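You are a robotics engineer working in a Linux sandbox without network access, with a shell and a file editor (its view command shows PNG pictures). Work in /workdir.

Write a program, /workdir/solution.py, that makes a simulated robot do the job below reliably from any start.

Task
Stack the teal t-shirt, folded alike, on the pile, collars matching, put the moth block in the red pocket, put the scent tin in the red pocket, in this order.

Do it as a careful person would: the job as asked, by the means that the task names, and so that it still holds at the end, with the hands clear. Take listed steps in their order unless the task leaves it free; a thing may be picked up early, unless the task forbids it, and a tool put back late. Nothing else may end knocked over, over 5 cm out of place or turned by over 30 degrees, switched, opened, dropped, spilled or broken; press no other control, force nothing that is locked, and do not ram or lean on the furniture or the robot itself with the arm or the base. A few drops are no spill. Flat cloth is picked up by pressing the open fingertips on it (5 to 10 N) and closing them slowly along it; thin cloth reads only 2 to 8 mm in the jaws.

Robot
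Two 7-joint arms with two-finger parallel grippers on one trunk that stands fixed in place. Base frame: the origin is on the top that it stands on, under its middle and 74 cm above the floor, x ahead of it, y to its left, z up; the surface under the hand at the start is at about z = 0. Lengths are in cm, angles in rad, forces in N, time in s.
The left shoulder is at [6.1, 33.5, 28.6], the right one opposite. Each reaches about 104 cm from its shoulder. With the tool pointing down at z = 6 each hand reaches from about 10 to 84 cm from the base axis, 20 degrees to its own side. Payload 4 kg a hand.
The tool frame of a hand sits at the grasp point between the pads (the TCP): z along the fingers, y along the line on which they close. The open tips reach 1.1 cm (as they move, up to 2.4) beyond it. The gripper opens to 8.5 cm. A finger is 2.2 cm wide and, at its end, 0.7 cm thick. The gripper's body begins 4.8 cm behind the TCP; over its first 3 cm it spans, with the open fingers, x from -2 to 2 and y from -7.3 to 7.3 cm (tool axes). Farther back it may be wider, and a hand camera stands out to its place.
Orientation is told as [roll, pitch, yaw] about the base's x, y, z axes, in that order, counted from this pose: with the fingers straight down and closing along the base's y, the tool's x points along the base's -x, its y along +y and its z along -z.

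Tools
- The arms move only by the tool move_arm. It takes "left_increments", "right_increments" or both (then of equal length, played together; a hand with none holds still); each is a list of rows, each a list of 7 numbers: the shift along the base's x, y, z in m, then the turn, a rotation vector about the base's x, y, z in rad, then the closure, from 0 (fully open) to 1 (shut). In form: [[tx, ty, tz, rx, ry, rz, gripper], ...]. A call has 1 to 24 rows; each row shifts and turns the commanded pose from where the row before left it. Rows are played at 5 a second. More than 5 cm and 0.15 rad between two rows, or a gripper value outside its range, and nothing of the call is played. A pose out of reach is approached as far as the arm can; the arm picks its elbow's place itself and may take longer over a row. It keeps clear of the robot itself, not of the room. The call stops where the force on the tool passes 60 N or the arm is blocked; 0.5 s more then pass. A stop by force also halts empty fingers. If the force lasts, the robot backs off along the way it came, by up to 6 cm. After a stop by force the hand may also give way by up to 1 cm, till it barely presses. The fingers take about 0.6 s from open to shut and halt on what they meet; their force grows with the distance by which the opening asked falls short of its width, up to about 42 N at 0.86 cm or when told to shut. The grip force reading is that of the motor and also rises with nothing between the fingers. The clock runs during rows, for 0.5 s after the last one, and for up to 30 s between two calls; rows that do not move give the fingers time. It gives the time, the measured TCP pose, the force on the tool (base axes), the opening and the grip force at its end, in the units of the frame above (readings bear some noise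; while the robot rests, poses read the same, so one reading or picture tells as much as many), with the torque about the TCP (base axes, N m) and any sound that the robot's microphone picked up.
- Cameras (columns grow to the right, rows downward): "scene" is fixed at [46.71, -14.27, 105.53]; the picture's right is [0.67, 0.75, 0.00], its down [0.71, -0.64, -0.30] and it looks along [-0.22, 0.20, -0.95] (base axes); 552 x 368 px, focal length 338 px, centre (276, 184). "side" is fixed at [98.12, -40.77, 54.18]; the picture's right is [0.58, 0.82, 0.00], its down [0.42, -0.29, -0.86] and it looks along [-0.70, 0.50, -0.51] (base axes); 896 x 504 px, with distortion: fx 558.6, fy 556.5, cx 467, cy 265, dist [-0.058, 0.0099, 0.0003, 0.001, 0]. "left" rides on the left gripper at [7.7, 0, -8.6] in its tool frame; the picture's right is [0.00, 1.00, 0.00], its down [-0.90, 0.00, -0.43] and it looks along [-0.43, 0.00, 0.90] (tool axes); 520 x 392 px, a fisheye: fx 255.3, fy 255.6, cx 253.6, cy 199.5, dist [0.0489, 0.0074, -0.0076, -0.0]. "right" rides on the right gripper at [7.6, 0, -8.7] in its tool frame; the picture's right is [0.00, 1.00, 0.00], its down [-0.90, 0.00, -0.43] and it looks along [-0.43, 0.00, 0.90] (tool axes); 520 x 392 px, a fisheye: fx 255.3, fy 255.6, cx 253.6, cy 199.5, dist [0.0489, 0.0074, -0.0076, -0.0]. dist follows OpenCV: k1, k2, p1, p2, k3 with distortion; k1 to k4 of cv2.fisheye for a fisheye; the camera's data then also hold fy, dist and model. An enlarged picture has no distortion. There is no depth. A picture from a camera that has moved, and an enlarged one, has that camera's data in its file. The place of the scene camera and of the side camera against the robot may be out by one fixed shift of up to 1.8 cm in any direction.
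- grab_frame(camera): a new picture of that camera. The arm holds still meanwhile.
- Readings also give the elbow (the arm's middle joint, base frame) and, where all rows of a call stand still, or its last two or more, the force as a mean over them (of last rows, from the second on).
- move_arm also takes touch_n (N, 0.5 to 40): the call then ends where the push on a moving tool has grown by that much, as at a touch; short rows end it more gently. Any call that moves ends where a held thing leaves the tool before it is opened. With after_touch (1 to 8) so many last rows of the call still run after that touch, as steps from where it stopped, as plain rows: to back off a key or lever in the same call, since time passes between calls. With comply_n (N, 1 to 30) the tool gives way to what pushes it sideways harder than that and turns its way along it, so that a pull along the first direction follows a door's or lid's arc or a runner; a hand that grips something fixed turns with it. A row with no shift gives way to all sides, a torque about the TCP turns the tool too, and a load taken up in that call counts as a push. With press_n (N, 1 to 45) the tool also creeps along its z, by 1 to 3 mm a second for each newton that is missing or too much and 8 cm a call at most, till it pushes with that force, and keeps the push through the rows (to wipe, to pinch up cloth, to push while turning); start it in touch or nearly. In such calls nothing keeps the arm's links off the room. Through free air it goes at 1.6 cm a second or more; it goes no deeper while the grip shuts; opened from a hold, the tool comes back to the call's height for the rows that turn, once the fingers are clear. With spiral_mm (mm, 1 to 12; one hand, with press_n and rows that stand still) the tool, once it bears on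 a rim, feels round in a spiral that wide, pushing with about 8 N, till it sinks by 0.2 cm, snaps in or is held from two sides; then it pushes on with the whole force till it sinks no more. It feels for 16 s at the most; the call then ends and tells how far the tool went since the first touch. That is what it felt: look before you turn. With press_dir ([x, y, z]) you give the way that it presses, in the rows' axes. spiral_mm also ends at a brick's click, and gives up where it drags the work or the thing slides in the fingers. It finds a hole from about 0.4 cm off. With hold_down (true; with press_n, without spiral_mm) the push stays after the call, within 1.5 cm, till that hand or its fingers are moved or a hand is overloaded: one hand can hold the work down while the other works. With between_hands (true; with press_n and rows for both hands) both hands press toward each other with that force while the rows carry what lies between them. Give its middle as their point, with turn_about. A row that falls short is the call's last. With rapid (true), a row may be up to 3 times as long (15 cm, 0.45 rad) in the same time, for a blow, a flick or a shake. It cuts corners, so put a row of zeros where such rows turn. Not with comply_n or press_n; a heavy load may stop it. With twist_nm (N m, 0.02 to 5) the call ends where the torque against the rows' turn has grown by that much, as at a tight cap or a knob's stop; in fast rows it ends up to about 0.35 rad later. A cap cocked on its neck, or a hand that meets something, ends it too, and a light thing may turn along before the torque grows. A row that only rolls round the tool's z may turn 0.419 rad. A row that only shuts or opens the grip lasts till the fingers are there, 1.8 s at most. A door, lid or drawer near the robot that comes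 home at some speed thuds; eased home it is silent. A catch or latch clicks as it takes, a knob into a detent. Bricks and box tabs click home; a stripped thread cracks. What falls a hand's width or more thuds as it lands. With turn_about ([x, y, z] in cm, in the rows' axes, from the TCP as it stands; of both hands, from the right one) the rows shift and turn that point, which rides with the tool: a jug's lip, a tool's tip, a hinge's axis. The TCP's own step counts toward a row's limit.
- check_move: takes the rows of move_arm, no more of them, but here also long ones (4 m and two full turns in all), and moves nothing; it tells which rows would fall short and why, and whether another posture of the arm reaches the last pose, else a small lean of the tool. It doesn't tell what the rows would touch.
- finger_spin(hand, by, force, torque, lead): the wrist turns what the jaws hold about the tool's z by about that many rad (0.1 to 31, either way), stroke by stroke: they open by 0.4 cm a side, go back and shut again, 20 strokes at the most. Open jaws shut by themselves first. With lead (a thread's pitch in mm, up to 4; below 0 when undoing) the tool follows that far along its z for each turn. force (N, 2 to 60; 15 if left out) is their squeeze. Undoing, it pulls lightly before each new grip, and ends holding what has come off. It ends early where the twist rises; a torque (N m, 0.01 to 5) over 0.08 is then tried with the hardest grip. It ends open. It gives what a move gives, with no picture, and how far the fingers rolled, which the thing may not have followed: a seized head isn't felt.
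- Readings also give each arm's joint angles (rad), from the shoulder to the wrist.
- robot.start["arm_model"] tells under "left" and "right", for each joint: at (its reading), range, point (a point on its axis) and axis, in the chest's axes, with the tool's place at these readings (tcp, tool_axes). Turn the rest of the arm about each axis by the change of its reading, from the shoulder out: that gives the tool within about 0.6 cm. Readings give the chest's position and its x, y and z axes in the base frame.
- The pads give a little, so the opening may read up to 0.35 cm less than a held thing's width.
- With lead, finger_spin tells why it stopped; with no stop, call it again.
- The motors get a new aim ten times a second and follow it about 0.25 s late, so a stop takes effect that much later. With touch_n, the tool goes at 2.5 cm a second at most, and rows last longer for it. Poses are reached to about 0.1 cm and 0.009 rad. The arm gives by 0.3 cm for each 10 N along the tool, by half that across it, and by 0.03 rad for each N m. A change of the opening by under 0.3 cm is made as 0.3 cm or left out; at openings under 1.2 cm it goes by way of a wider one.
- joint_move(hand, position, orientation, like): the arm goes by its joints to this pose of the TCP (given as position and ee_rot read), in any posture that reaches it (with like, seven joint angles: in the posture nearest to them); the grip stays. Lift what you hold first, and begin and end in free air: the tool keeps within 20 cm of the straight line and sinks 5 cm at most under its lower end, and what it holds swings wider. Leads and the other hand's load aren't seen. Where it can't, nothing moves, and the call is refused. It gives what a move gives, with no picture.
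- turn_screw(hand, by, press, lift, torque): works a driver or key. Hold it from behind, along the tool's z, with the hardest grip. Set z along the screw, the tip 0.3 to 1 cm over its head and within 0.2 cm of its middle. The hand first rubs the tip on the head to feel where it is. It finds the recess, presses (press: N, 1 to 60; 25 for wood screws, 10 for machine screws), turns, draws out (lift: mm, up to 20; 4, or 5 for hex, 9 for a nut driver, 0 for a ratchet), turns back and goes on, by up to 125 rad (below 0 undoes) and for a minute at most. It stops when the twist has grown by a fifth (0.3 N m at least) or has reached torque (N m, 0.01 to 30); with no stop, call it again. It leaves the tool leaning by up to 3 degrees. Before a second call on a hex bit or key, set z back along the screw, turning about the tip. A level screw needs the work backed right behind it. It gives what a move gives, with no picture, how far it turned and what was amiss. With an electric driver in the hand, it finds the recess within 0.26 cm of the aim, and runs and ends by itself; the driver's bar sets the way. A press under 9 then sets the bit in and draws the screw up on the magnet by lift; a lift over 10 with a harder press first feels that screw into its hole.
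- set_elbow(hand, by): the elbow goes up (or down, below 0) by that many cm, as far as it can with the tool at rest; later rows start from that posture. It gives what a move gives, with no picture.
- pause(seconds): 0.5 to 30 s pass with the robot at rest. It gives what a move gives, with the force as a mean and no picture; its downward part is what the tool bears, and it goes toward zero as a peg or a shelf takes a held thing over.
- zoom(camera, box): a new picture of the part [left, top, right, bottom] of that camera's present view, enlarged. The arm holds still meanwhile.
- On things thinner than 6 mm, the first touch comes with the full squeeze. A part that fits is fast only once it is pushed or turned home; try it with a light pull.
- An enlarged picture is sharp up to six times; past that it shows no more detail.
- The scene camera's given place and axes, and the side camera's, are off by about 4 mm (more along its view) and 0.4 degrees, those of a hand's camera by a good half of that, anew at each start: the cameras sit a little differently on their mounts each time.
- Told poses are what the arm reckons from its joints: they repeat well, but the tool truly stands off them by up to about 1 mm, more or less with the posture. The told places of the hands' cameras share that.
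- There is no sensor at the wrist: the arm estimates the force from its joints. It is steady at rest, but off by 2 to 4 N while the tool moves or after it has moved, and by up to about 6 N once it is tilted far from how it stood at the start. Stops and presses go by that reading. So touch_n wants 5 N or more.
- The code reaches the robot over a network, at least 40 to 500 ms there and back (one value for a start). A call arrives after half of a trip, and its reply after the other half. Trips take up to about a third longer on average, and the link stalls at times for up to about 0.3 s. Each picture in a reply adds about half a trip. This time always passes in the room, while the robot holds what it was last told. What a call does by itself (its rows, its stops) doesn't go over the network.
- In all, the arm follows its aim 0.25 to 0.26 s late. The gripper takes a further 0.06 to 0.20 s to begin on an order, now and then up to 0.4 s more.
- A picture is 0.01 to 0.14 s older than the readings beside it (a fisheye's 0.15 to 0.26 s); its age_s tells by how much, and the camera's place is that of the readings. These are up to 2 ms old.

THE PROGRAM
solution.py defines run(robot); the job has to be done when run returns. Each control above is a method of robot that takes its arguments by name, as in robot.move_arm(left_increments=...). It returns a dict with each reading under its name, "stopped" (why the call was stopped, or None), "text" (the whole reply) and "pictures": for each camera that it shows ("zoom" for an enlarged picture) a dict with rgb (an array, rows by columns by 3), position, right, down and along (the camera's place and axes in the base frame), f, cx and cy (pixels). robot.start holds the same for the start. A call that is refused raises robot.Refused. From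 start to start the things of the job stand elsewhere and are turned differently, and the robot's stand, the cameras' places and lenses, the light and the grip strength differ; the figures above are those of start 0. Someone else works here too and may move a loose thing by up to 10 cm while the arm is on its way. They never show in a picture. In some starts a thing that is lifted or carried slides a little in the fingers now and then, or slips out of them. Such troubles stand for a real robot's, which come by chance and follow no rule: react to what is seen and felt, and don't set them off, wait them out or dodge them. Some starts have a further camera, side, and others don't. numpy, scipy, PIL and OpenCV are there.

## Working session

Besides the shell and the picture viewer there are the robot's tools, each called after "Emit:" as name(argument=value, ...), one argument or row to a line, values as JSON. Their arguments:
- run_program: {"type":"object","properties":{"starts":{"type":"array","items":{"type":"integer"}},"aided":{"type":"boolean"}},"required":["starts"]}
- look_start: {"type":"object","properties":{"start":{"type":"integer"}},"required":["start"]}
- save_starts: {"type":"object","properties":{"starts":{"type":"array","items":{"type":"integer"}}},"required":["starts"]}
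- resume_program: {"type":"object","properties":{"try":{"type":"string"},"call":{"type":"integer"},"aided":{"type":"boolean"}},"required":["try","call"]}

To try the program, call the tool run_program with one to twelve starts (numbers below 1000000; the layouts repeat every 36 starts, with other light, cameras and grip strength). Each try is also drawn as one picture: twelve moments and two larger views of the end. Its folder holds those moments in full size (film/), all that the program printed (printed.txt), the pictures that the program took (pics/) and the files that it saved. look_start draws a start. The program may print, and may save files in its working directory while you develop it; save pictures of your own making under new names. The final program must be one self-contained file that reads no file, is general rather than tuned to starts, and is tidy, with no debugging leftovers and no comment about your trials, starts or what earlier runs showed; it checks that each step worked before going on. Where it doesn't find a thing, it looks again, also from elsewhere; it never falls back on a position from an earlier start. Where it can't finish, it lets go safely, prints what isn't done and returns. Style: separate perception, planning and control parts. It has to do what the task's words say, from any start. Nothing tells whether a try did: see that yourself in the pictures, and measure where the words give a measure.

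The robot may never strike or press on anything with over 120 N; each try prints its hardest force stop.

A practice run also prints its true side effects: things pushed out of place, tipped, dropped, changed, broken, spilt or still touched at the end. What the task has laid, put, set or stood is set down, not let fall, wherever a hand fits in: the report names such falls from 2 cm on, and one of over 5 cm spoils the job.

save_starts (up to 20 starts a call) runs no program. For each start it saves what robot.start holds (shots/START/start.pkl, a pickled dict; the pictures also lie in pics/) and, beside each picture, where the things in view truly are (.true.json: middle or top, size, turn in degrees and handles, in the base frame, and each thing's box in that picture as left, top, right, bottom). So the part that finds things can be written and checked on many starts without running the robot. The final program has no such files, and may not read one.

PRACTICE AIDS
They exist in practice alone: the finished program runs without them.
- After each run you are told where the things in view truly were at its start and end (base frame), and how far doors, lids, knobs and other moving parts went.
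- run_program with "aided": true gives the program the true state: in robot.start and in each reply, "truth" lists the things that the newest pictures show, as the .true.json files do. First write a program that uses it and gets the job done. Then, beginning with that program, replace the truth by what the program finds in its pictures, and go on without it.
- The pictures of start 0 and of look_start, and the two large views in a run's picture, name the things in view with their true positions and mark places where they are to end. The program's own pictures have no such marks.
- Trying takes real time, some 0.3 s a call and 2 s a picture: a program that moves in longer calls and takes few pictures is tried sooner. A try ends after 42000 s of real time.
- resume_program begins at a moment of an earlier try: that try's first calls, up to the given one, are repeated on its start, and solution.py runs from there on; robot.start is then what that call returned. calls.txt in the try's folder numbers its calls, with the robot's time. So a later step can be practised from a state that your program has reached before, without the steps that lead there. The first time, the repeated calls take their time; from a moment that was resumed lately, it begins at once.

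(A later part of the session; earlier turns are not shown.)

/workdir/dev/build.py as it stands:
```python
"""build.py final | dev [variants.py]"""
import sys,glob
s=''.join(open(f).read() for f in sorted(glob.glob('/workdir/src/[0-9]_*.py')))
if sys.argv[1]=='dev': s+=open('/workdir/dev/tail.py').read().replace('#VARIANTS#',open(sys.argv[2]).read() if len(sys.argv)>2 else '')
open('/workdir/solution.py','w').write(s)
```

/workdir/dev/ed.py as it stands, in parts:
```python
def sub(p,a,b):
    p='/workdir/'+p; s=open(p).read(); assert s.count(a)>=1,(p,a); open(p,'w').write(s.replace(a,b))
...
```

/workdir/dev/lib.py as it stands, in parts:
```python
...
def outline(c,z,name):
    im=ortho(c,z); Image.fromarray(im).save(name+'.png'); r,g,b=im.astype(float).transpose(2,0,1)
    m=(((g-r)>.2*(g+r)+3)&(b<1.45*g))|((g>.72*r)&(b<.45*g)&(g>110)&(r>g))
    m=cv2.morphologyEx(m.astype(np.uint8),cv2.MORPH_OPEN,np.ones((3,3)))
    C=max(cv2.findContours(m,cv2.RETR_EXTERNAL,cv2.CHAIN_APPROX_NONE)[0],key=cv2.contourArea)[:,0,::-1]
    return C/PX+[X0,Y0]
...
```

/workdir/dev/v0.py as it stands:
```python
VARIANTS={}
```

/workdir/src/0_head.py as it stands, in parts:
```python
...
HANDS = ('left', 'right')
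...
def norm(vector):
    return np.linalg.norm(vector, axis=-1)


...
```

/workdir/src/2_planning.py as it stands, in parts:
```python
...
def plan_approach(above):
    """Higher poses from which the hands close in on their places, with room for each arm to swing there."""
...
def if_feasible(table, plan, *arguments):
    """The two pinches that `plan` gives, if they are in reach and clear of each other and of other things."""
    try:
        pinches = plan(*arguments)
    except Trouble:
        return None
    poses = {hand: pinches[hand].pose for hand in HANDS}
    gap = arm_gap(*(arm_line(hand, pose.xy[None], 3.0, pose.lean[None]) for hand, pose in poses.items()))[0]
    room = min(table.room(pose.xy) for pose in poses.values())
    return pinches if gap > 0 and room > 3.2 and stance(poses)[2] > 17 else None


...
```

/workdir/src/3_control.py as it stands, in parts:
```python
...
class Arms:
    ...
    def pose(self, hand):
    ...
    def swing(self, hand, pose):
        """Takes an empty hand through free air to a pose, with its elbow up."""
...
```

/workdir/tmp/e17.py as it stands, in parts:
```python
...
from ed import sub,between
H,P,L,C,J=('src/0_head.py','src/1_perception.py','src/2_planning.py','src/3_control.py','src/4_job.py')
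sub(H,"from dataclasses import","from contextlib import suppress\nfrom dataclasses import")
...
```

```bash
cd /workdir; cat src/4_job.py
```

```text
# -------------------------------------------------------------------------------- the job

class Job:
    """Looks, decides what comes next, has it done, and looks again."""

    LOOKOUTS = ((31, -28), (50, -35), (28, -52), (24, -12), (48, -12), (50, -56))

    def __init__(self, robot):
        self.arms = Arms(robot)
        self.table = self.pile = self.pocket = None
        self.shirt_at = np.array([44.0, 32.0])
        self.flat = None
        self.is_untouched, self.is_stacked = True, False
        self.steps_left = 30
        self.loose_side = np.zeros(2)
        self.times_laid = self.thin_grips = self.trails_due = self.times_shaken = 0
        self.has_seemed_moved = False
        self.places, self.stowed = {}, {}
        self.shortcomings = []

    def park(self, hand, out=36):
        rest = look_pose(hand, (38, SIDE[hand] * out), 36.0)
        if self.arms.miss({hand: rest}) > 12:
            self.arms.rise(12, [hand])
            self.arms.swing(hand, rest)

    def look_down(self, hand, xy, z=44.0):
        """A picture from above a place, with the other hand out of the way."""
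        self.arms.rise(12)
        self.park(OTHER[hand])
        if self.arms.width(hand) < FULL_GAP - 0.5:
            self.arms.follow({hand: self.arms.pose(hand).moved(rise=1.0, gap=FULL_GAP)})
        self.arms.swing(hand, look_pose(hand, xy, z))
        return self.arms.look(hand)

    # the scene

    def on_table(self, point):
        return point[0] < self.table.far and self.pile.distance(point) > 2 and self.pocket.distance(point) > 1

    def survey(self):
        views = []
        for lookout in self.LOOKOUTS:
            views.append(self.look_down('right', lookout))
            self.pocket = find_pocket(views[-1])
            self.pile = find_pile(views[-1])
            if self.pile and self.pocket:
                break
        else:
            raise Trouble('the pile and the red pocket were not found')
        views.append(self.look_down('right', self.pile.at(0, 4), 38.0))
        self.update_tray(views[-1])
        far = find_table_edge(views[-1], 0)
        view = self.look_down('left', self.shirt_at)
        self.table = Table(max(far, find_table_edge(view, 0)), find_table_edge(view, 1), [])
        outline = find_shirt(view, 0.3)
        if outline is not None:
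            self.shirt_at = outline.mean(0)
        for item in (BLOCK, TIN):
            found = (find_item(view, item, DISH_FLOOR, self.on_table) for view in views)
            self.places[item] = next((place for place in found if place), None) or self.locate(item)
        self.table.obstacles = self.obstacles()

    def update_tray(self, view):
        self.pocket = find_pocket(view) or self.pocket
        self.pile = find_pile(view) or self.pile
        if abs(self.pile.yaw - self.pocket.yaw) < 0.08:
            self.pile.yaw = self.pocket.yaw

    def obstacles(self):
        block, tin = (self.places[item].origin for item in (BLOCK, TIN))
        return [Frame((block + tin) / 2, angle(tin - block), *DISH_SIZE),
                Frame(self.pocket.at(0, -TRAY_SIZE[1] / 2 + POCKET_SIZE[1] / 2 + 0.75), self.pocket.yaw, *TRAY_SIZE),
                Frame(SHOULDER['left'][:2], 0.0, 11, 11), Frame(np.array([2.0, 0.0]), 0.0, 11, 10)]

    # the shirt

    def see_shirt(self):
        """A view from right above the shirt, and its outline."""
        for spot in (None, None, (44, 30), (40, 0), (40, -30), (30, 40), None):
            aim = self.shirt_at if spot is None else np.array(spot, float)
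            view = self.look_down('left' if aim[1] > -10 else 'right', aim)
            outline = find_shirt(view, 0.3)
            if outline is not None:
                self.shirt_at = (outline.min(0) + outline.max(0)) / 2
                is_heap = np.ptp(outline, axis=0).max() < 32
                if view.sees_whole(outline, 0.3) and norm(self.shirt_at - aim) < (4 if is_heap else 12):
                    return view, outline
        raise Trouble('the teal t-shirt was not found')

    def take_cloth(self, pinches, outline, surface=0.0, hover=6.0):
        """Goes to both pinches, makes sure that the cloth has not been moved meanwhile, and takes it."""
        above = {hand: reaching(hand, pinch.pose.but(z=hover)) for hand, pinch in pinches.items()}
        for hand, pose in plan_approach(above).items():
            self.arms.swing(hand, pose)
        self.arms.follow(above, counts=(3,))
        is_there = [still_there(self.arms.look(hand), outline, pinches[hand].pose.xy, surface + 0.3) for hand in HANDS]
        if not all(is_there) and not self.has_seemed_moved:
            self.has_seemed_moved = True
            raise Trouble('the shirt seems to have been moved')
        self.has_seemed_moved = False
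        return self.arms.pinch(pinches, surface)

    def drop_at_end(self, hands):
        """Lets go of the shirt at the left end of the lane, along which it now lies."""
        self.arms.release({hand: [self.arms.pose(hand).moved(rise=rise, gap=7.0) for rise in (0, 7)] for hand in hands})
        self.forget_shape(choose_lane(self.table) + [0, 22])
        self.loose_side = np.array([0, -1])

    def forget_shape(self, shirt_at):
        self.shirt_at, self.flat, self.is_untouched = shirt_at, None, False
        self.loose_side, self.times_laid, self.thin_grips = np.zeros(2), 0, 0

    def open_up(self, outline, hem):
        """Shakes the shirt out by two tips; a folded or tangled one is first trailed out by its loose end."""
        first, second = find_tips(outline, hem, self.loose_side)
        pinches = (if_feasible(self.table, plan_tip_pinches, first, second)
                   or if_feasible(self.table, plan_tip_pinches, second, first))
        if pinches and (hem or not self.trails_due):
            self.shake_out(outline, pinches)
            self.times_shaken += 1
            self.trails_due = 2 * (self.times_shaken % 5 == 0)
        else:
            self.fetch(plan_single_pinch(outline, self.table, self.loose_side))
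            self.trails_due, self.times_shaken = max(self.trails_due - 1, 0), 0

    def shake_out(self, outline, pinches):
        """Hangs the shirt from two tips (in a heap that is untouched, its cuffs) and lays it along the lane."""
        held = self.take_cloth(pinches, outline, hover=10.0)
        span, z = (CUFF_SPAN, 36) if self.is_untouched else (min(stance(held)[2] - 1, 44), 42)
        self.arms.carry(plan_hoist(held, choose_lane(self.table), span, z))
        if not self.is_untouched:
            self.arms.stretch(46)
        self.hook('hoisted')
        self.arms.carry(plan_drag(self.arms.poses(), 33 if self.is_untouched else 41))
        self.drop_at_end(HANDS)

    def fetch(self, pinches):
        """Takes the shirt with one hand, feeling for how high it lies, and trails it out."""
        (hand, pinch), = pinches.items()
        self.park(OTHER[hand], 56)
        self.arms.swing(hand, reaching(hand, pinch.pose.but(z=14.0)))
        self.arms.follow({hand: pinch.pose}, touch_n=8)
        self.arms.pinch(pinches, max(self.arms.pose(hand).z - 0.5, 0.0))
        self.trail_out(hand)

    def trail_out(self, hand):
        self.park(OTHER[hand], 56)
        self.arms.carry(plan_trail(hand, self.arms.pose(hand), self.table))
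        self.drop_at_end([hand])

    def lay_flat(self, outline, hem, pinches):
        site = choose_folding_site(self.table)
        held = self.take_cloth(pinches, outline)
        lift, lay = plan_lay_flat(held, hem, site)
        self.arms.carry(lift)
        self.hook('hem up')
        self.arms.carry(lay)
        self.arms.release({hand: sweeping(hand, pose, -site.along, 2.5) for hand, pose in self.arms.poses().items()})
        self.shirt_at = site.at(SHIRT_LENGTH / 2)
        self.flat = site
        self.times_laid += 1

    def fold_side(self, outline, shirt, fold):
        held = self.take_cloth(plan_side_pinches(outline, shirt, fold.side), outline)
        self.trails_due = 2
        self.arms.carry(plan_side_fold(held, shirt, fold), step=3.5)
        self.arms.release({hand: sweeping(hand, pose, -fold.side * shirt.across, fold.sweep[hand])
                           for hand, pose in self.arms.poses().items()})

    def double(self, outline, strip):
        self.hook('strip')
        held = self.take_cloth(plan_shoulder_pinches(outline, strip), outline, surface=0.4)
        stops = plan_doubling(held, strip)
        self.arms.carry(stops[:1], step=3.5)
        self.shirt_at = strip.at(8)
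        self.arms.carry(stops[1:], step=3.5)
        self.arms.release({hand: sweeping(hand, pose, -unit(strip.yaw - SIDE[hand] * SLANT), 2.5)
                           for hand, pose in self.arms.poses().items()})

    def take_packet(self, outline, packet):
        """Lifts the packet by its fold; if the fingers hold no more than its outer layers, puts it back."""
        held = self.take_cloth(plan_fold_pinches(outline, packet, 2.8 + 0.4 * self.thin_grips), outline, surface=0.4)
        lift = plan_packet_lift(held, packet)
        self.arms.carry(lift[:1], step=4.0)
        if min(self.arms.width(hand) for hand in HANDS) < 0.4 and self.thin_grips < 2:
            self.thin_grips += 1
            self.arms.follow({hand: pose.moved(0.5 * packet.along, 1.0) for hand, pose in held.items()})
            self.release_fold(packet)
            raise Trouble('the fingers caught only some layers of the fold')
        return held, lift[1:]

    def release_fold(self, frame):
        self.arms.release({hand: plan_fold_release(hand, pose, frame) for hand, pose in self.arms.poses().items()})

    def transfer(self, outline, packet):
        self.hook('packet')
        self.update_tray(self.look_down('right', self.pile.at(0, 4), 38.0))
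        held, lift = self.take_packet(outline, packet)
        before_pile = plan_stacking(held, packet, self.pile)[0]
        self.arms.carry(lift + [before_pile], step=4.0)
        self.hook('hanging')
        self.follow_pocket(find_pocket_by_end(self.arms.look('right'), self.pocket.yaw))
        self.arms.carry(plan_stacking(held, packet, self.pile), step=2.5)
        self.hook('laid')
        self.release_fold(self.pile)
        self.forget_shape(self.pile.origin)
        self.is_stacked = True

    def pat_down(self):
        self.hook('stacked')
        self.park('left')
        pats = plan_pats(self.pile)
        self.arms.swing('right', pats[0].moved(rise=4.0))
        self.arms.follow(*({'right': pose} for pose in pats))
        self.hook('patted')

    def take_off_pile(self, view):
        outline = find_shirt(view, PILE_TOP + 0.8)
        if outline is not None:
            self.fetch(plan_collar_pinch(outline, self.pile))

    def follow_pocket(self, pocket):
        """If the pocket has plainly been moved, the pile on the same tray has gone with it."""
        if pocket and 2.5 < norm(pocket.origin - self.pocket.origin) < 14:
            self.pile = replace(self.pile, origin=pocket.at(*self.pocket.local(self.pile.origin)), yaw=pocket.yaw)
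            self.pocket = pocket

    def put_shirt_down(self):
        """After a mishap: cloth that is still held high goes back to where it was taken, or is trailed out."""
        arms = self.arms
        holding = [hand for hand in HANDS if arms.holds_cloth(hand)]
        if any(arms.pose(hand).z > 7 for hand in holding):
            if arms.miss({hand: arms.pinched[hand] for hand in holding}) < 20:
                arms.follow({hand: arms.pinched[hand].moved(rise=0.5) for hand in holding})
            elif len(holding) == 1:
                self.trail_out(holding[0])
                self.trails_due = max(self.trails_due, 1)
        arms.let_go()

    def hook(self, name):
        pass

    def next_fold(self, outline):
        """The step that follows for a shirt lying face down at the folding site, if its shape calls for one."""
        shirt = find_hem(outline, self.flat.yaw, 21)
        if shirt and shirt.length > SHIRT_LENGTH - 4:
            if shirt.width > 29:
                self.flat = shirt
                return lambda: self.fold_side(outline, shirt, FIRST_FOLD)
            if shirt.width > PILE_WIDTH + 2.3 and self.flat.width:
                unfolded = replace(self.flat, origin=shirt.at(0, (shirt.width - self.flat.width) / 2))
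                return lambda: self.fold_side(outline, unfolded, SECOND_FOLD)
            strip = find_hem(outline, shirt.yaw, 36)
            if strip and -4.5 < strip.width - PILE_WIDTH < 2.3:
                return lambda: self.double(outline, strip)
        packet = find_packet(outline, self.flat.yaw)
        if packet and abs(packet.length - PILE_LENGTH) < 4 and -4.5 < packet.width - PILE_WIDTH < 3:
            return lambda: self.transfer(outline, packet)
        return None

    def advance_shirt(self, is_stuck):
        """Does the step that the shirt's present shape calls for."""
        view, outline = self.see_shirt()
        if is_stuck:
            self.trails_due = 1
            return self.open_up(outline, None)
        hem, is_face_up = find_open_hem(outline), shows_front(view, outline, 0.3)
        fold = self.flat and not (hem and is_face_up) and self.next_fold(outline)
        if fold:
            return fold()
        pinches = hem and self.times_laid < 2 and if_feasible(self.table, plan_hem_pinches, outline, hem, is_face_up)
        return self.lay_flat(outline, hem, pinches) if pinches else self.open_up(outline, hem)

    def fold_and_stack(self, on_pile):
        """Works on the shirt till it lies on the pile; `on_pile` is a view of it if it has to come off first."""
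        self.is_stacked, mishaps = False, 0
        while not self.is_stacked:
            if not self.steps_left:
                raise Trouble('the t-shirt could not be folded')
            self.steps_left -= 1
            try:
                if mishaps:
                    self.put_shirt_down()
                elif on_pile:
                    self.take_off_pile(on_pile)
                on_pile = None
                self.advance_shirt(is_stuck=mishaps >= 3)
                mishaps = 0
            except Trouble as trouble:
                print(f'Trying again: {trouble}.')
                mishaps += 1

    def stack_shirt(self):
        """Folds and stacks the shirt, and does it again while it lies badly and enough steps are left."""
        view = None
        while self.steps_left > 14:
            self.fold_and_stack(view)
            self.pat_down()
            view = self.look_down('right', self.pile.origin, 34.0)
            self.follow_pocket(find_pocket(view))
            fault = find_fault(view, self.pile)
            if not fault:
                return
            print(f'The t-shirt is not stacked neatly: {fault}.')
        self.shortcomings.append('stacking the teal t-shirt neatly')

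    # the block and the tin

    def locate(self, item):
        known = self.places.get(item)
        for spot in ([] if known is None else [known.origin + [4, 0]]) + list(self.LOOKOUTS):
            place = find_item(self.look_down('right', spot, 36.0), item, DISH_FLOOR, self.on_table)
            if place:
                return place
        raise Trouble(f'the {item.name} was not found')

    def pick(self, item):
        """Hovers over the item till it is seen right under the hand, then takes it."""
        arms = self.arms
        for _ in range(4):
            grasp = plan_grasp(item, self.places[item], DISH_FLOOR)
            hover = reaching('right', grasp.moved(-9 * grasp.lean, 9.0))
            arms.swing('right', hover)
            place = find_item(arms.look('right'), item, DISH_FLOOR, self.on_table)
            is_under = place and norm(place.origin - grasp.xy) < 2.5
            self.places[item] = place or self.locate(item)
            if is_under:
                break
        else:
            raise Trouble(f'the {item.name} does not keep its place')
        grasp = plan_grasp(item, place, DISH_FLOOR)
        arms.follow({'right': grasp.moved(-3.5 * grasp.lean, 3.5)})
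        arms.follow({'right': grasp}, touch_n=10)
        if arms.miss({'right': grasp}) > 0.6:
            raise Trouble(f'the fingers did not get round the {item.name}')
        arms.follow({'right': grasp.but(gap=item.length - 0.75)}, counts=(3,))
        self.check_held(item)
        return grasp.but(gap=item.length - 0.75)

    def check_held(self, item):
        if abs(self.arms.width('right') - item.length) > 0.5:
            raise Trouble(f'the {item.name} is not in the hand')

    def is_in_pocket(self, item):
        view = self.look_down('right', self.pocket.origin, 26.0)
        self.pocket = find_pocket(view) or self.pocket
        place = find_item(view, item, POCKET_FLOOR, lambda point: self.pocket.distance(point) < 0)
        if place:
            self.stowed[item] = place.origin
        return place is not None

    def deliver(self, item, held):
        """Sets the held item on the pocket's floor, at another spot if something is in the way."""
        arms = self.arms
        for attempt, station in enumerate(choose_stations(self.pocket, self.stowed.values())):
            way, down = plan_delivery(held, DISH_FLOOR, self.pocket, self.pile, station)
            if attempt:
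                way = [arms.pose('right').but(z=way[-1].z), way[-1]]
            arms.follow(*({'right': pose} for pose in way), step=3.5)
            self.check_held(item)
            arms.follow({'right': down}, touch_n=9)
            if arms.miss({'right': down}) < 1.4:
                opened = arms.pose('right').but(gap=item.length + 1.5)
                arms.follow({'right': opened}, {'right': opened.moved(-6 * opened.lean, 6.0)}, counts=(3,))
                return
        raise Trouble(f'the {item.name} did not get into the pocket')

    def stow(self, item):
        for _ in range(5):
            if self.is_in_pocket(item):
                return
            try:
                self.deliver(item, self.pick(item))
            except Trouble as trouble:
                print(f'Trying again: {trouble}.')
                self.arms.let_go()
        if not self.is_in_pocket(item):
            raise Trouble(f'the {item.name} was not seen in the pocket')


def run(robot):
    job = Job(robot)
    steps = [('finding the things', job.survey),
             ('stacking the teal t-shirt on the pile', job.stack_shirt),
             ('putting the moth block in the red pocket', lambda: job.stow(BLOCK)),
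             ('putting the scent tin in the red pocket', lambda: job.stow(TIN))]
    for index, (_, step) in enumerate(steps):
        try:
            step()
        except (Trouble, robot.Refused) as trouble:
            print(f'Stopped: {trouble}.')
            job.shortcomings += [name for name, _ in steps[index:]]
            job.arms.let_go()
            break
    print(f'Not done: {"; ".join(job.shortcomings)}.' if job.shortcomings else 'Done.')
```

```bash
cd /workdir; cp -r src tmp/src_010b; cat dev/mockall.sh; sed -n 1,200p dev/mock3.py; cat dev/ed.py
```

```text
cd /workdir; (for i in ${@:-$(seq 0 19)}; do echo $i; done | xargs -P2 -I{} sh -c 'python3 dev/mock2.py {} > tmp/mock_{}.txt 2>&1'); for i in ${@:-$(seq 0 19)}; do cat tmp/mock_$i.txt; done | grep -v "'arms') [12]" | grep -v "mast') [23]" | grep -v -E "RuntimeWarn|dq\*=" | sed 's/misfits.*print 0.0 | //' | cut -c1-700
"""Offline stand-in: arm kinematics, flat-shaded pictures and a scripted shirt."""
import sys,os,pickle,json,glob,numpy as np,cv2
sys.path[:0]=['/workdir','/workdir/dev']
from kin import Arm,R0; import data
from scipy.spatial.transform import Rotation as Rot
n=int(sys.argv[1]); d=f'/workdir/tmp/dry_start{n}'; os.makedirs(d,exist_ok=True); os.chdir(d)
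import solution as S
def shape(f,k):
    s=[x for x in data.snaps('/workdir/runs/004_start8') if 'left' in x[0]][k]; C=S.find_shirt(S.View(data.pic(s[0])),.3); return f(C).local(C)
def heapframe(C): a,b=S.find_tips(C,None,np.zeros(2)); return S.Frame(a.origin,S.angle(b.origin-a.origin))
HEAP=shape(heapframe,0); OUT=shape(lambda C:S.find_hem(C,1.6,13),1); FLAT=shape(lambda C:S.find_hem(C,.3,20),2)
def seg(p,q,a,b):
    t=np.linspace(0,1,12)[:,None]; return np.linalg.norm((p+t*(q-p))[:,None]-(a+t*(b-a))[None],axis=2).min()
class Mock:
    class Refused(Exception): pass
    def __init__(s):
        s.start=pickle.load(open(f'/workdir/shots/{n}/start.pkl','rb')); s.T=T=data.truth(n); s.s=dict(s.start,text='',stopped=None); s.worst={}
        s.arm={h:Arm(s.start,h) for h in S.HANDS}
        for a in s.arm.values(): a.rng[2]=[-1e-3,1e-3]
        s.q={h:np.array(s.start[h+'_joint angles']) for h in S.HANDS}; s.fresh={h:True for h in S.HANDS}
        t=np.array(T['teal t-shirt']['own_corners'])[:,:2]; f=S.Frame(t[2],S.angle(t[3]-t[2])); f.origin=f.at(-1.6); s.put(f,HEAP)
        s.left=T['teal t-shirt']['centre'][1]+16; s.far=61.2 if n in(9,14,16) else 71.3
        if 'red pocket' in T: p=T['red pocket']; s.pocket=S.Frame(np.array(p['top'][:2]),np.radians(p['yaw']-90))
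        else: s.pocket=S.Frame(np.array([53.,-28]),0.)
        s.items={i:S.Frame(np.array(T[i.name]['centre'][:2]),np.radians(T[i.name]['yaw']+90)) for i in(S.BLOCK,S.TIN)}; s.held=None
        s.left=max(s.left,s.pocket.origin[1]+66)
    def put(s,f,L,z=.3): s.shirt=np.c_[f.origin+L[:,:1]*f.along+L[:,1:]*f.across,np.full(len(L),z)]
    def warn(s,key,val,msg):
        import inspect; w=[f.function for f in inspect.stack(0) if f.function in('survey','fetch','trail_out','turn_over','shake_out','lay_flat','fold_side','double','transfer','stack','stow','see_shirt','pat_down','put_shirt_down','stack_shirt')][0]
        k=(w,key)
        if val>s.worst.get(k,(-1e9,))[0]: s.worst[k]=(val,msg)
    def set(s,h,p,R,q0):
        q0=np.array(q0,float); q0[2]=0; q,ep,er=s.arm[h].ik(np.array(p),R,q0,150); s.q[h]=q
        if ep>.5 or er>.05: s.warn(h+' short',ep+10*er,f'{np.round(p)} {ep:.1f} {er:.2f} q{q.round(1)}')
        if q[3]>2.5: s.warn(h+' j4',q[3],f'{q[3]:.2f} {np.round(p)}')
        if abs(q[5])<.1: s.warn(h+' j6',-abs(q[5]),f'{q[5]:.2f} {np.round(p)}')
        if abs(q[6])>2.85: s.warn(h+' j7',abs(q[6]),f'{q[6]:.2f}')
        s.s[h+'_position']=list(p); s.s[h+'_ee_rot']=list(R.as_euler('xyz')); s.s[h+'_joint angles']=list(q)
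    def caps(s,h):
        x,R,P,A=s.arm[h].fk(s.q[h]); sh=S.SHOULDER[h]; g=3.0+.27*s.s[h+'_grip_width']
        return dict(base=(sh*[1,1,0],sh,4.7),upper=(sh,P[3],4.7),fore=(P[3],P[5],4.5),wrist=(P[5],x-R[:,2]*13,4.4),knuckle=(x-R[:,2]*6.5-R[:,1]*g,x-R[:,2]*6.5+R[:,1]*g,2),cam=(x+R@[7.7,0,-8.6],x+R@[7.7,0,-12],2.6))
    def clear(s):
        if any(s.fresh.values()): return
        L,Rr=s.caps('left'),s.caps('right'); M=dict(mast=(np.array([2,0,0.]),np.array([2,0,100.]),2))
        own=lambda C:({k:C[k] for k in('wrist','knuckle','cam')},{k:C[k] for k in('base','upper')})
        for nm,(A,B) in dict(arms=(L,Rr),lmast=(L,M),rmast=(Rr,M),lown=own(L),rown=own(Rr)).items():
            c,w=min((seg(a[0],a[1],b[0],b[1])-a[2]-b[2],(i,j)) for i,a in A.items() for j,b in B.items())
            if c<3: s.warn(nm,-c,f"{c:.1f} {w} L{np.round(s.s['left_position'])} R{np.round(s.s['right_position'])}")
    def joint_move(s,hand,position,orientation,like):
        s.s=dict(s.s); s.fresh[hand]=False; s.set(hand,position,Rot.from_euler('xyz',orientation),like); s.clear(); return s.s
    def move_arm(s,**k):
        s.s=dict(s.s); H=[h for h in S.HANDS if h+'_increments' in k]; N=len(k[H[0]+'_increments']); assert N<=24
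        for i in range(N):
            for h in H:
                r=k[h+'_increments'][i]; assert np.linalg.norm(r[:3])<=.05 and np.linalg.norm(r[3:6])<=.15 and 0<=r[6]<=1,r
                p=np.array(s.s[h+'_position'])+np.array(r[:3])*100; R=Rot.from_rotvec(r[3:6])*Rot.from_euler('xyz',s.s[h+'_ee_rot'])
                if s.fresh[h]: s.s[h+'_position']=list(p)
                else: s.set(h,p,R,s.q[h])
                w=max(.5,8.5*(1-r[6]))
                if h=='right':
                    tip=(p+2.4*R.apply([0,0,-1])); hd=S.angle(R.apply([0,1,0]))
                    for it,f in s.items.items():
                        if s.held is None and np.linalg.norm(f.origin-tip[:2])<1 and tip[2]<2 and w<it.length: s.held=it
                    if s.held:
                        s.items[s.held]=S.Frame(tip[:2],hd)
                        if w>s.held.length: s.held=None
                        else: w=s.held.length
                s.s[h+'_grip_width']=w
            if i%2==(N-1)%2: s.clear()
        s.s['clock']+=.5+.2*N; return s.s
    def zoom(s,camera,box): return dict(s.s,pictures=dict(zoom=s.start['pictures']['left']))
    def grab_frame(s,camera):
        if camera not in S.HANDS: return dict(s.s,pictures=s.start['pictures'])
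        R=Rot.from_euler('xyz',s.s[camera+'_ee_rot']).as_matrix()@R0
        c=dict(s.start['pictures'][camera],position=s.s[camera+'_position']+R@[7.7,0,-8.6],right=R@[0,1,0],down=R@[-.902,0,-.431],along=R@[-.431,0,.902],rgb=np.full((392,520,3),(150,100,60),np.uint8))
        V=S.View(c); im=c['rgb']
        def poly(P,col,dense=True):
            P=np.array(P,float)
            if dense: P=np.vstack([a+np.linspace(0,1,60)[:,None]*(b-a) for a,b in zip(P,np.roll(P,-1,0))])
            l=(P-V.origin)@V.axes.T; r=np.linalg.norm(l[:,:2],axis=1); t=np.arctan2(r,l[:,2]); u=V.centre+V.focal*l[:,:2]*(np.where(t<1.3,t*np.polyval(V.lens,t*t),t*1.07)/r)[:,None]
            u=(u*16).astype(np.int32); cv2.fillPoly(im,[u if dense is not None else cv2.convexHull(u)],col,cv2.LINE_AA,4)
        box=lambda f,a,b,z:[[*f.at(i*a/2,j*b/2),z] for i,j in((1,1),(1,-1),(-1,-1),(-1,1))]
        poly([[s.far,s.left,0],[s.far,s.left-128,0],[s.far-80,s.left-128,0],[s.far-80,s.left,0]],(200,200,200))
        poly(box(S.Frame(s.pocket.at(0,-11.5),s.pocket.yaw),28,31,3.2),(180,137,97)); poly(box(s.pocket,26.8,6.8,3.6),(170,45,42)); poly(box(s.pocket,25.6,5.6,3.6),(180,137,97))
        poly(box(S.Frame(s.pocket.at(0,-15.25),s.pocket.yaw),21.8,18.1,4.2),(205,127,74))
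        for it,f in s.items.items(): poly(S.solid_points(it,f,.4),(150,105,178) if it.is_round else (190,102,80),None)
        poly(s.shirt,(60,135,125),False)
        if s.shirt[0,2]>5: poly(box(S.Frame(s.shirt[:,:2].mean(0),0.),7,7,5.8),(200,185,70))
        if s.s[camera+'_grip_width']>6:
            for x in(150,365): cv2.fillPoly(im,[np.array([[x-12,240],[x+12,240],[x+(x-257)*.6+45,392],[x+(x-257)*.6-45,392]],np.int32)],(25,25,25))
        return dict(s.s,pictures={camera:c})
M=Mock(); BOX=np.array([[a*11.,b*9] for a,b in((1,1),(1,-1),(-1,-1),(-1,1))])

D=[x for x in pickle.load(open('/workdir/tmp/hemset.pkl','rb')) if int(x[0].split(':')[1])%36==n and x[0][:3]>='009' and (int(x[0].split(':')[2])>6 or x[0][:3]=='009' and n in(6,8,12,15))]
J=S.Job(M); J.survey(); S.Job.hook=lambda *a:None; used=[]
for nm in('shake_out','fetch','lay_flat','fold_side'):
    def wrapit(old,nm=nm):
        def new(self,*a): used.append(nm+str({h:p.pose.xy.round().tolist() for h,p in a[-1].items()}).replace("'",'')); return old(self,*a)
        return new
    setattr(S.Job,nm,wrapit(getattr(S.Job,nm)))
last=None
for name,o,T,p in D:
    if last is not None and abs(S.area(o)-last)<8: continue
    last=S.area(o); M.shirt=np.c_[o,np.full(len(o),.3)]; J.forget_shape(o.mean(0)); J.loose_side=np.array([0,-1]); J.trails_due=0; J.times_shaken=0; M.worst={}; used.clear(); S.shows_front=lambda *a:p>18
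    try: J.advance_shirt(False)
    except S.Trouble as t: used.append(str(t)); J.arms.let_go()
    print(name,T['lies_open'],*used,*[f'{k[0][:5]}/{k[1]} {v[1]}' for k,v in M.worst.items() if k[1] not in('arms','lmast','rmast') or v[0]>-1.5])
def sub(p,a,b):
    p='/workdir/'+p; s=open(p).read(); assert s.count(a)>=1,(p,a); open(p,'w').write(s.replace(a,b))
def between(p,a,b,new):
    p='/workdir/'+p; s=open(p).read(); i=s.index(a); j=s.index(b,i); open(p,'w').write(s[:i]+new+s[j:])
```

```bash
cd /workdir; python3 - <<'E'
import sys; sys.path.insert(0,'dev')
from ed import *
sub('src/2_planning.py','pinches if gap > 0 and room','pinches if gap > 1.5 and room')
sub('src/4_job.py',"""        for hand, pose in plan_approach(above).items():
            self.arms.swing(hand, pose)
""","""        approach = plan_approach(above)
        for hand in sorted(HANDS, key=lambda hand: norm(self.arms.pose(hand).xy - outline.mean(0))):
            self.arms.swing(hand, approach[hand])
""")
E
python3 dev/build.py dev dev/v0.py; (time bash dev/mockall.sh) 2>&1 | cut -c1-170
```

```text
0 Done. |  [26. 18.] 0.1 far 71 left 62 clock 113
     ('pat_down', 'right j7') 2.86
1 Done. |  [22.  2.] 0.4 far 71 left 55 clock 112
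2 Done. |  [24. 10.] 0.4 far 71 left 69 clock 114
     ('double', 'left j4') 2.51 [26. 18. 10.]
3 Done. |  [24.  0.] 0.3 far 71 left 47 clock 114
4 Done. |  [24. -1.] 0.3 far 71 left 45 clock 114
5 Done. |  [23.  0.] 0.3 far 71 left 58 clock 114
6 Done. |  [24.  2.] 0.3 far 71 left 45 clock 113
7 Done. |  [26.  4.] 0.2 far 71 left 53 clock 112
8 Done. |  [24. -1.] 0.3 far 71 left 43 clock 114
9 Done. |  [19.  6.] 0.5 far 61 left 55 clock 113
     ('double', 'left j4') 2.51 [20. 14. 11.]
     ('double', 'left j7') -2.85
     ('see_shirt', 'left j7') -2.86
     ('transfer', 'left j7') -2.96
10 Done. |  [26. 18.] 0.0 far 71 left 66 clock 112
11 Done. |  [24.  2.] 0.2 far 71 left 44 clock 114
     ('double', 'arms') 3.0 ('fore', 'fore') L[61. 16.  4.] R[63.  4.  4.]
12 Done. |  [24. -1.] 0.3 far 71 left 57 clock 116
     ('shake_out', 'arms') 3.0 ('upper', 'fore') L[48. 45. 12.] R[29. 37. 12.]
13 Done. |  [24. -1.] 0.3 far 71 left 59 clock 116
     ('transfer', 'left j7') -2.87
14 Done. |  [16.  5.] 0.2 far 61 left 55 clock 111
     ('double', 'left j4') 2.51 [19. 13. 10.]
     ('pat_down', 'right j7') 2.92
15 Done. |  [24.  1.] 0.3 far 71 left 47 clock 113
16 Done. |  [21.  7.] 0.7 far 61 left 57 clock 114
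     ('double', 'left j4') 2.51 [22. 17. 12.]
     ('double', 'left j7') -2.94
     ('see_shirt', 'left j7') -2.86
     ('transfer', 'left j7') -2.97
17 Done. |  [26. 17.] 0.1 far 71 left 61 clock 113
18 Done. |  [24. -1.] 0.3 far 71 left 48 clock 117
     ('transfer', 'left j7') -2.87
19 Done. |  [26. 16.] 0.2 far 71 left 68 clock 112

real	1m3.678s
user	1m53.812s
sys	0m9.757s
```

```bash
cd /workdir; cp -r src tmp/src_011; echo "VARIANTS={None: dict(cap=6500)}" > dev/v11.py; python3 dev/build.py dev dev/v11.py; python3 -c "import ast;ast.parse(open('solution.py').read())"; python3 -c "print([n%36 for n in (37,78,116,154,191,228,267,306,324,364,405,448)])"
```

```text
[1, 6, 8, 10, 11, 12, 15, 18, 0, 4, 9, 16]
```

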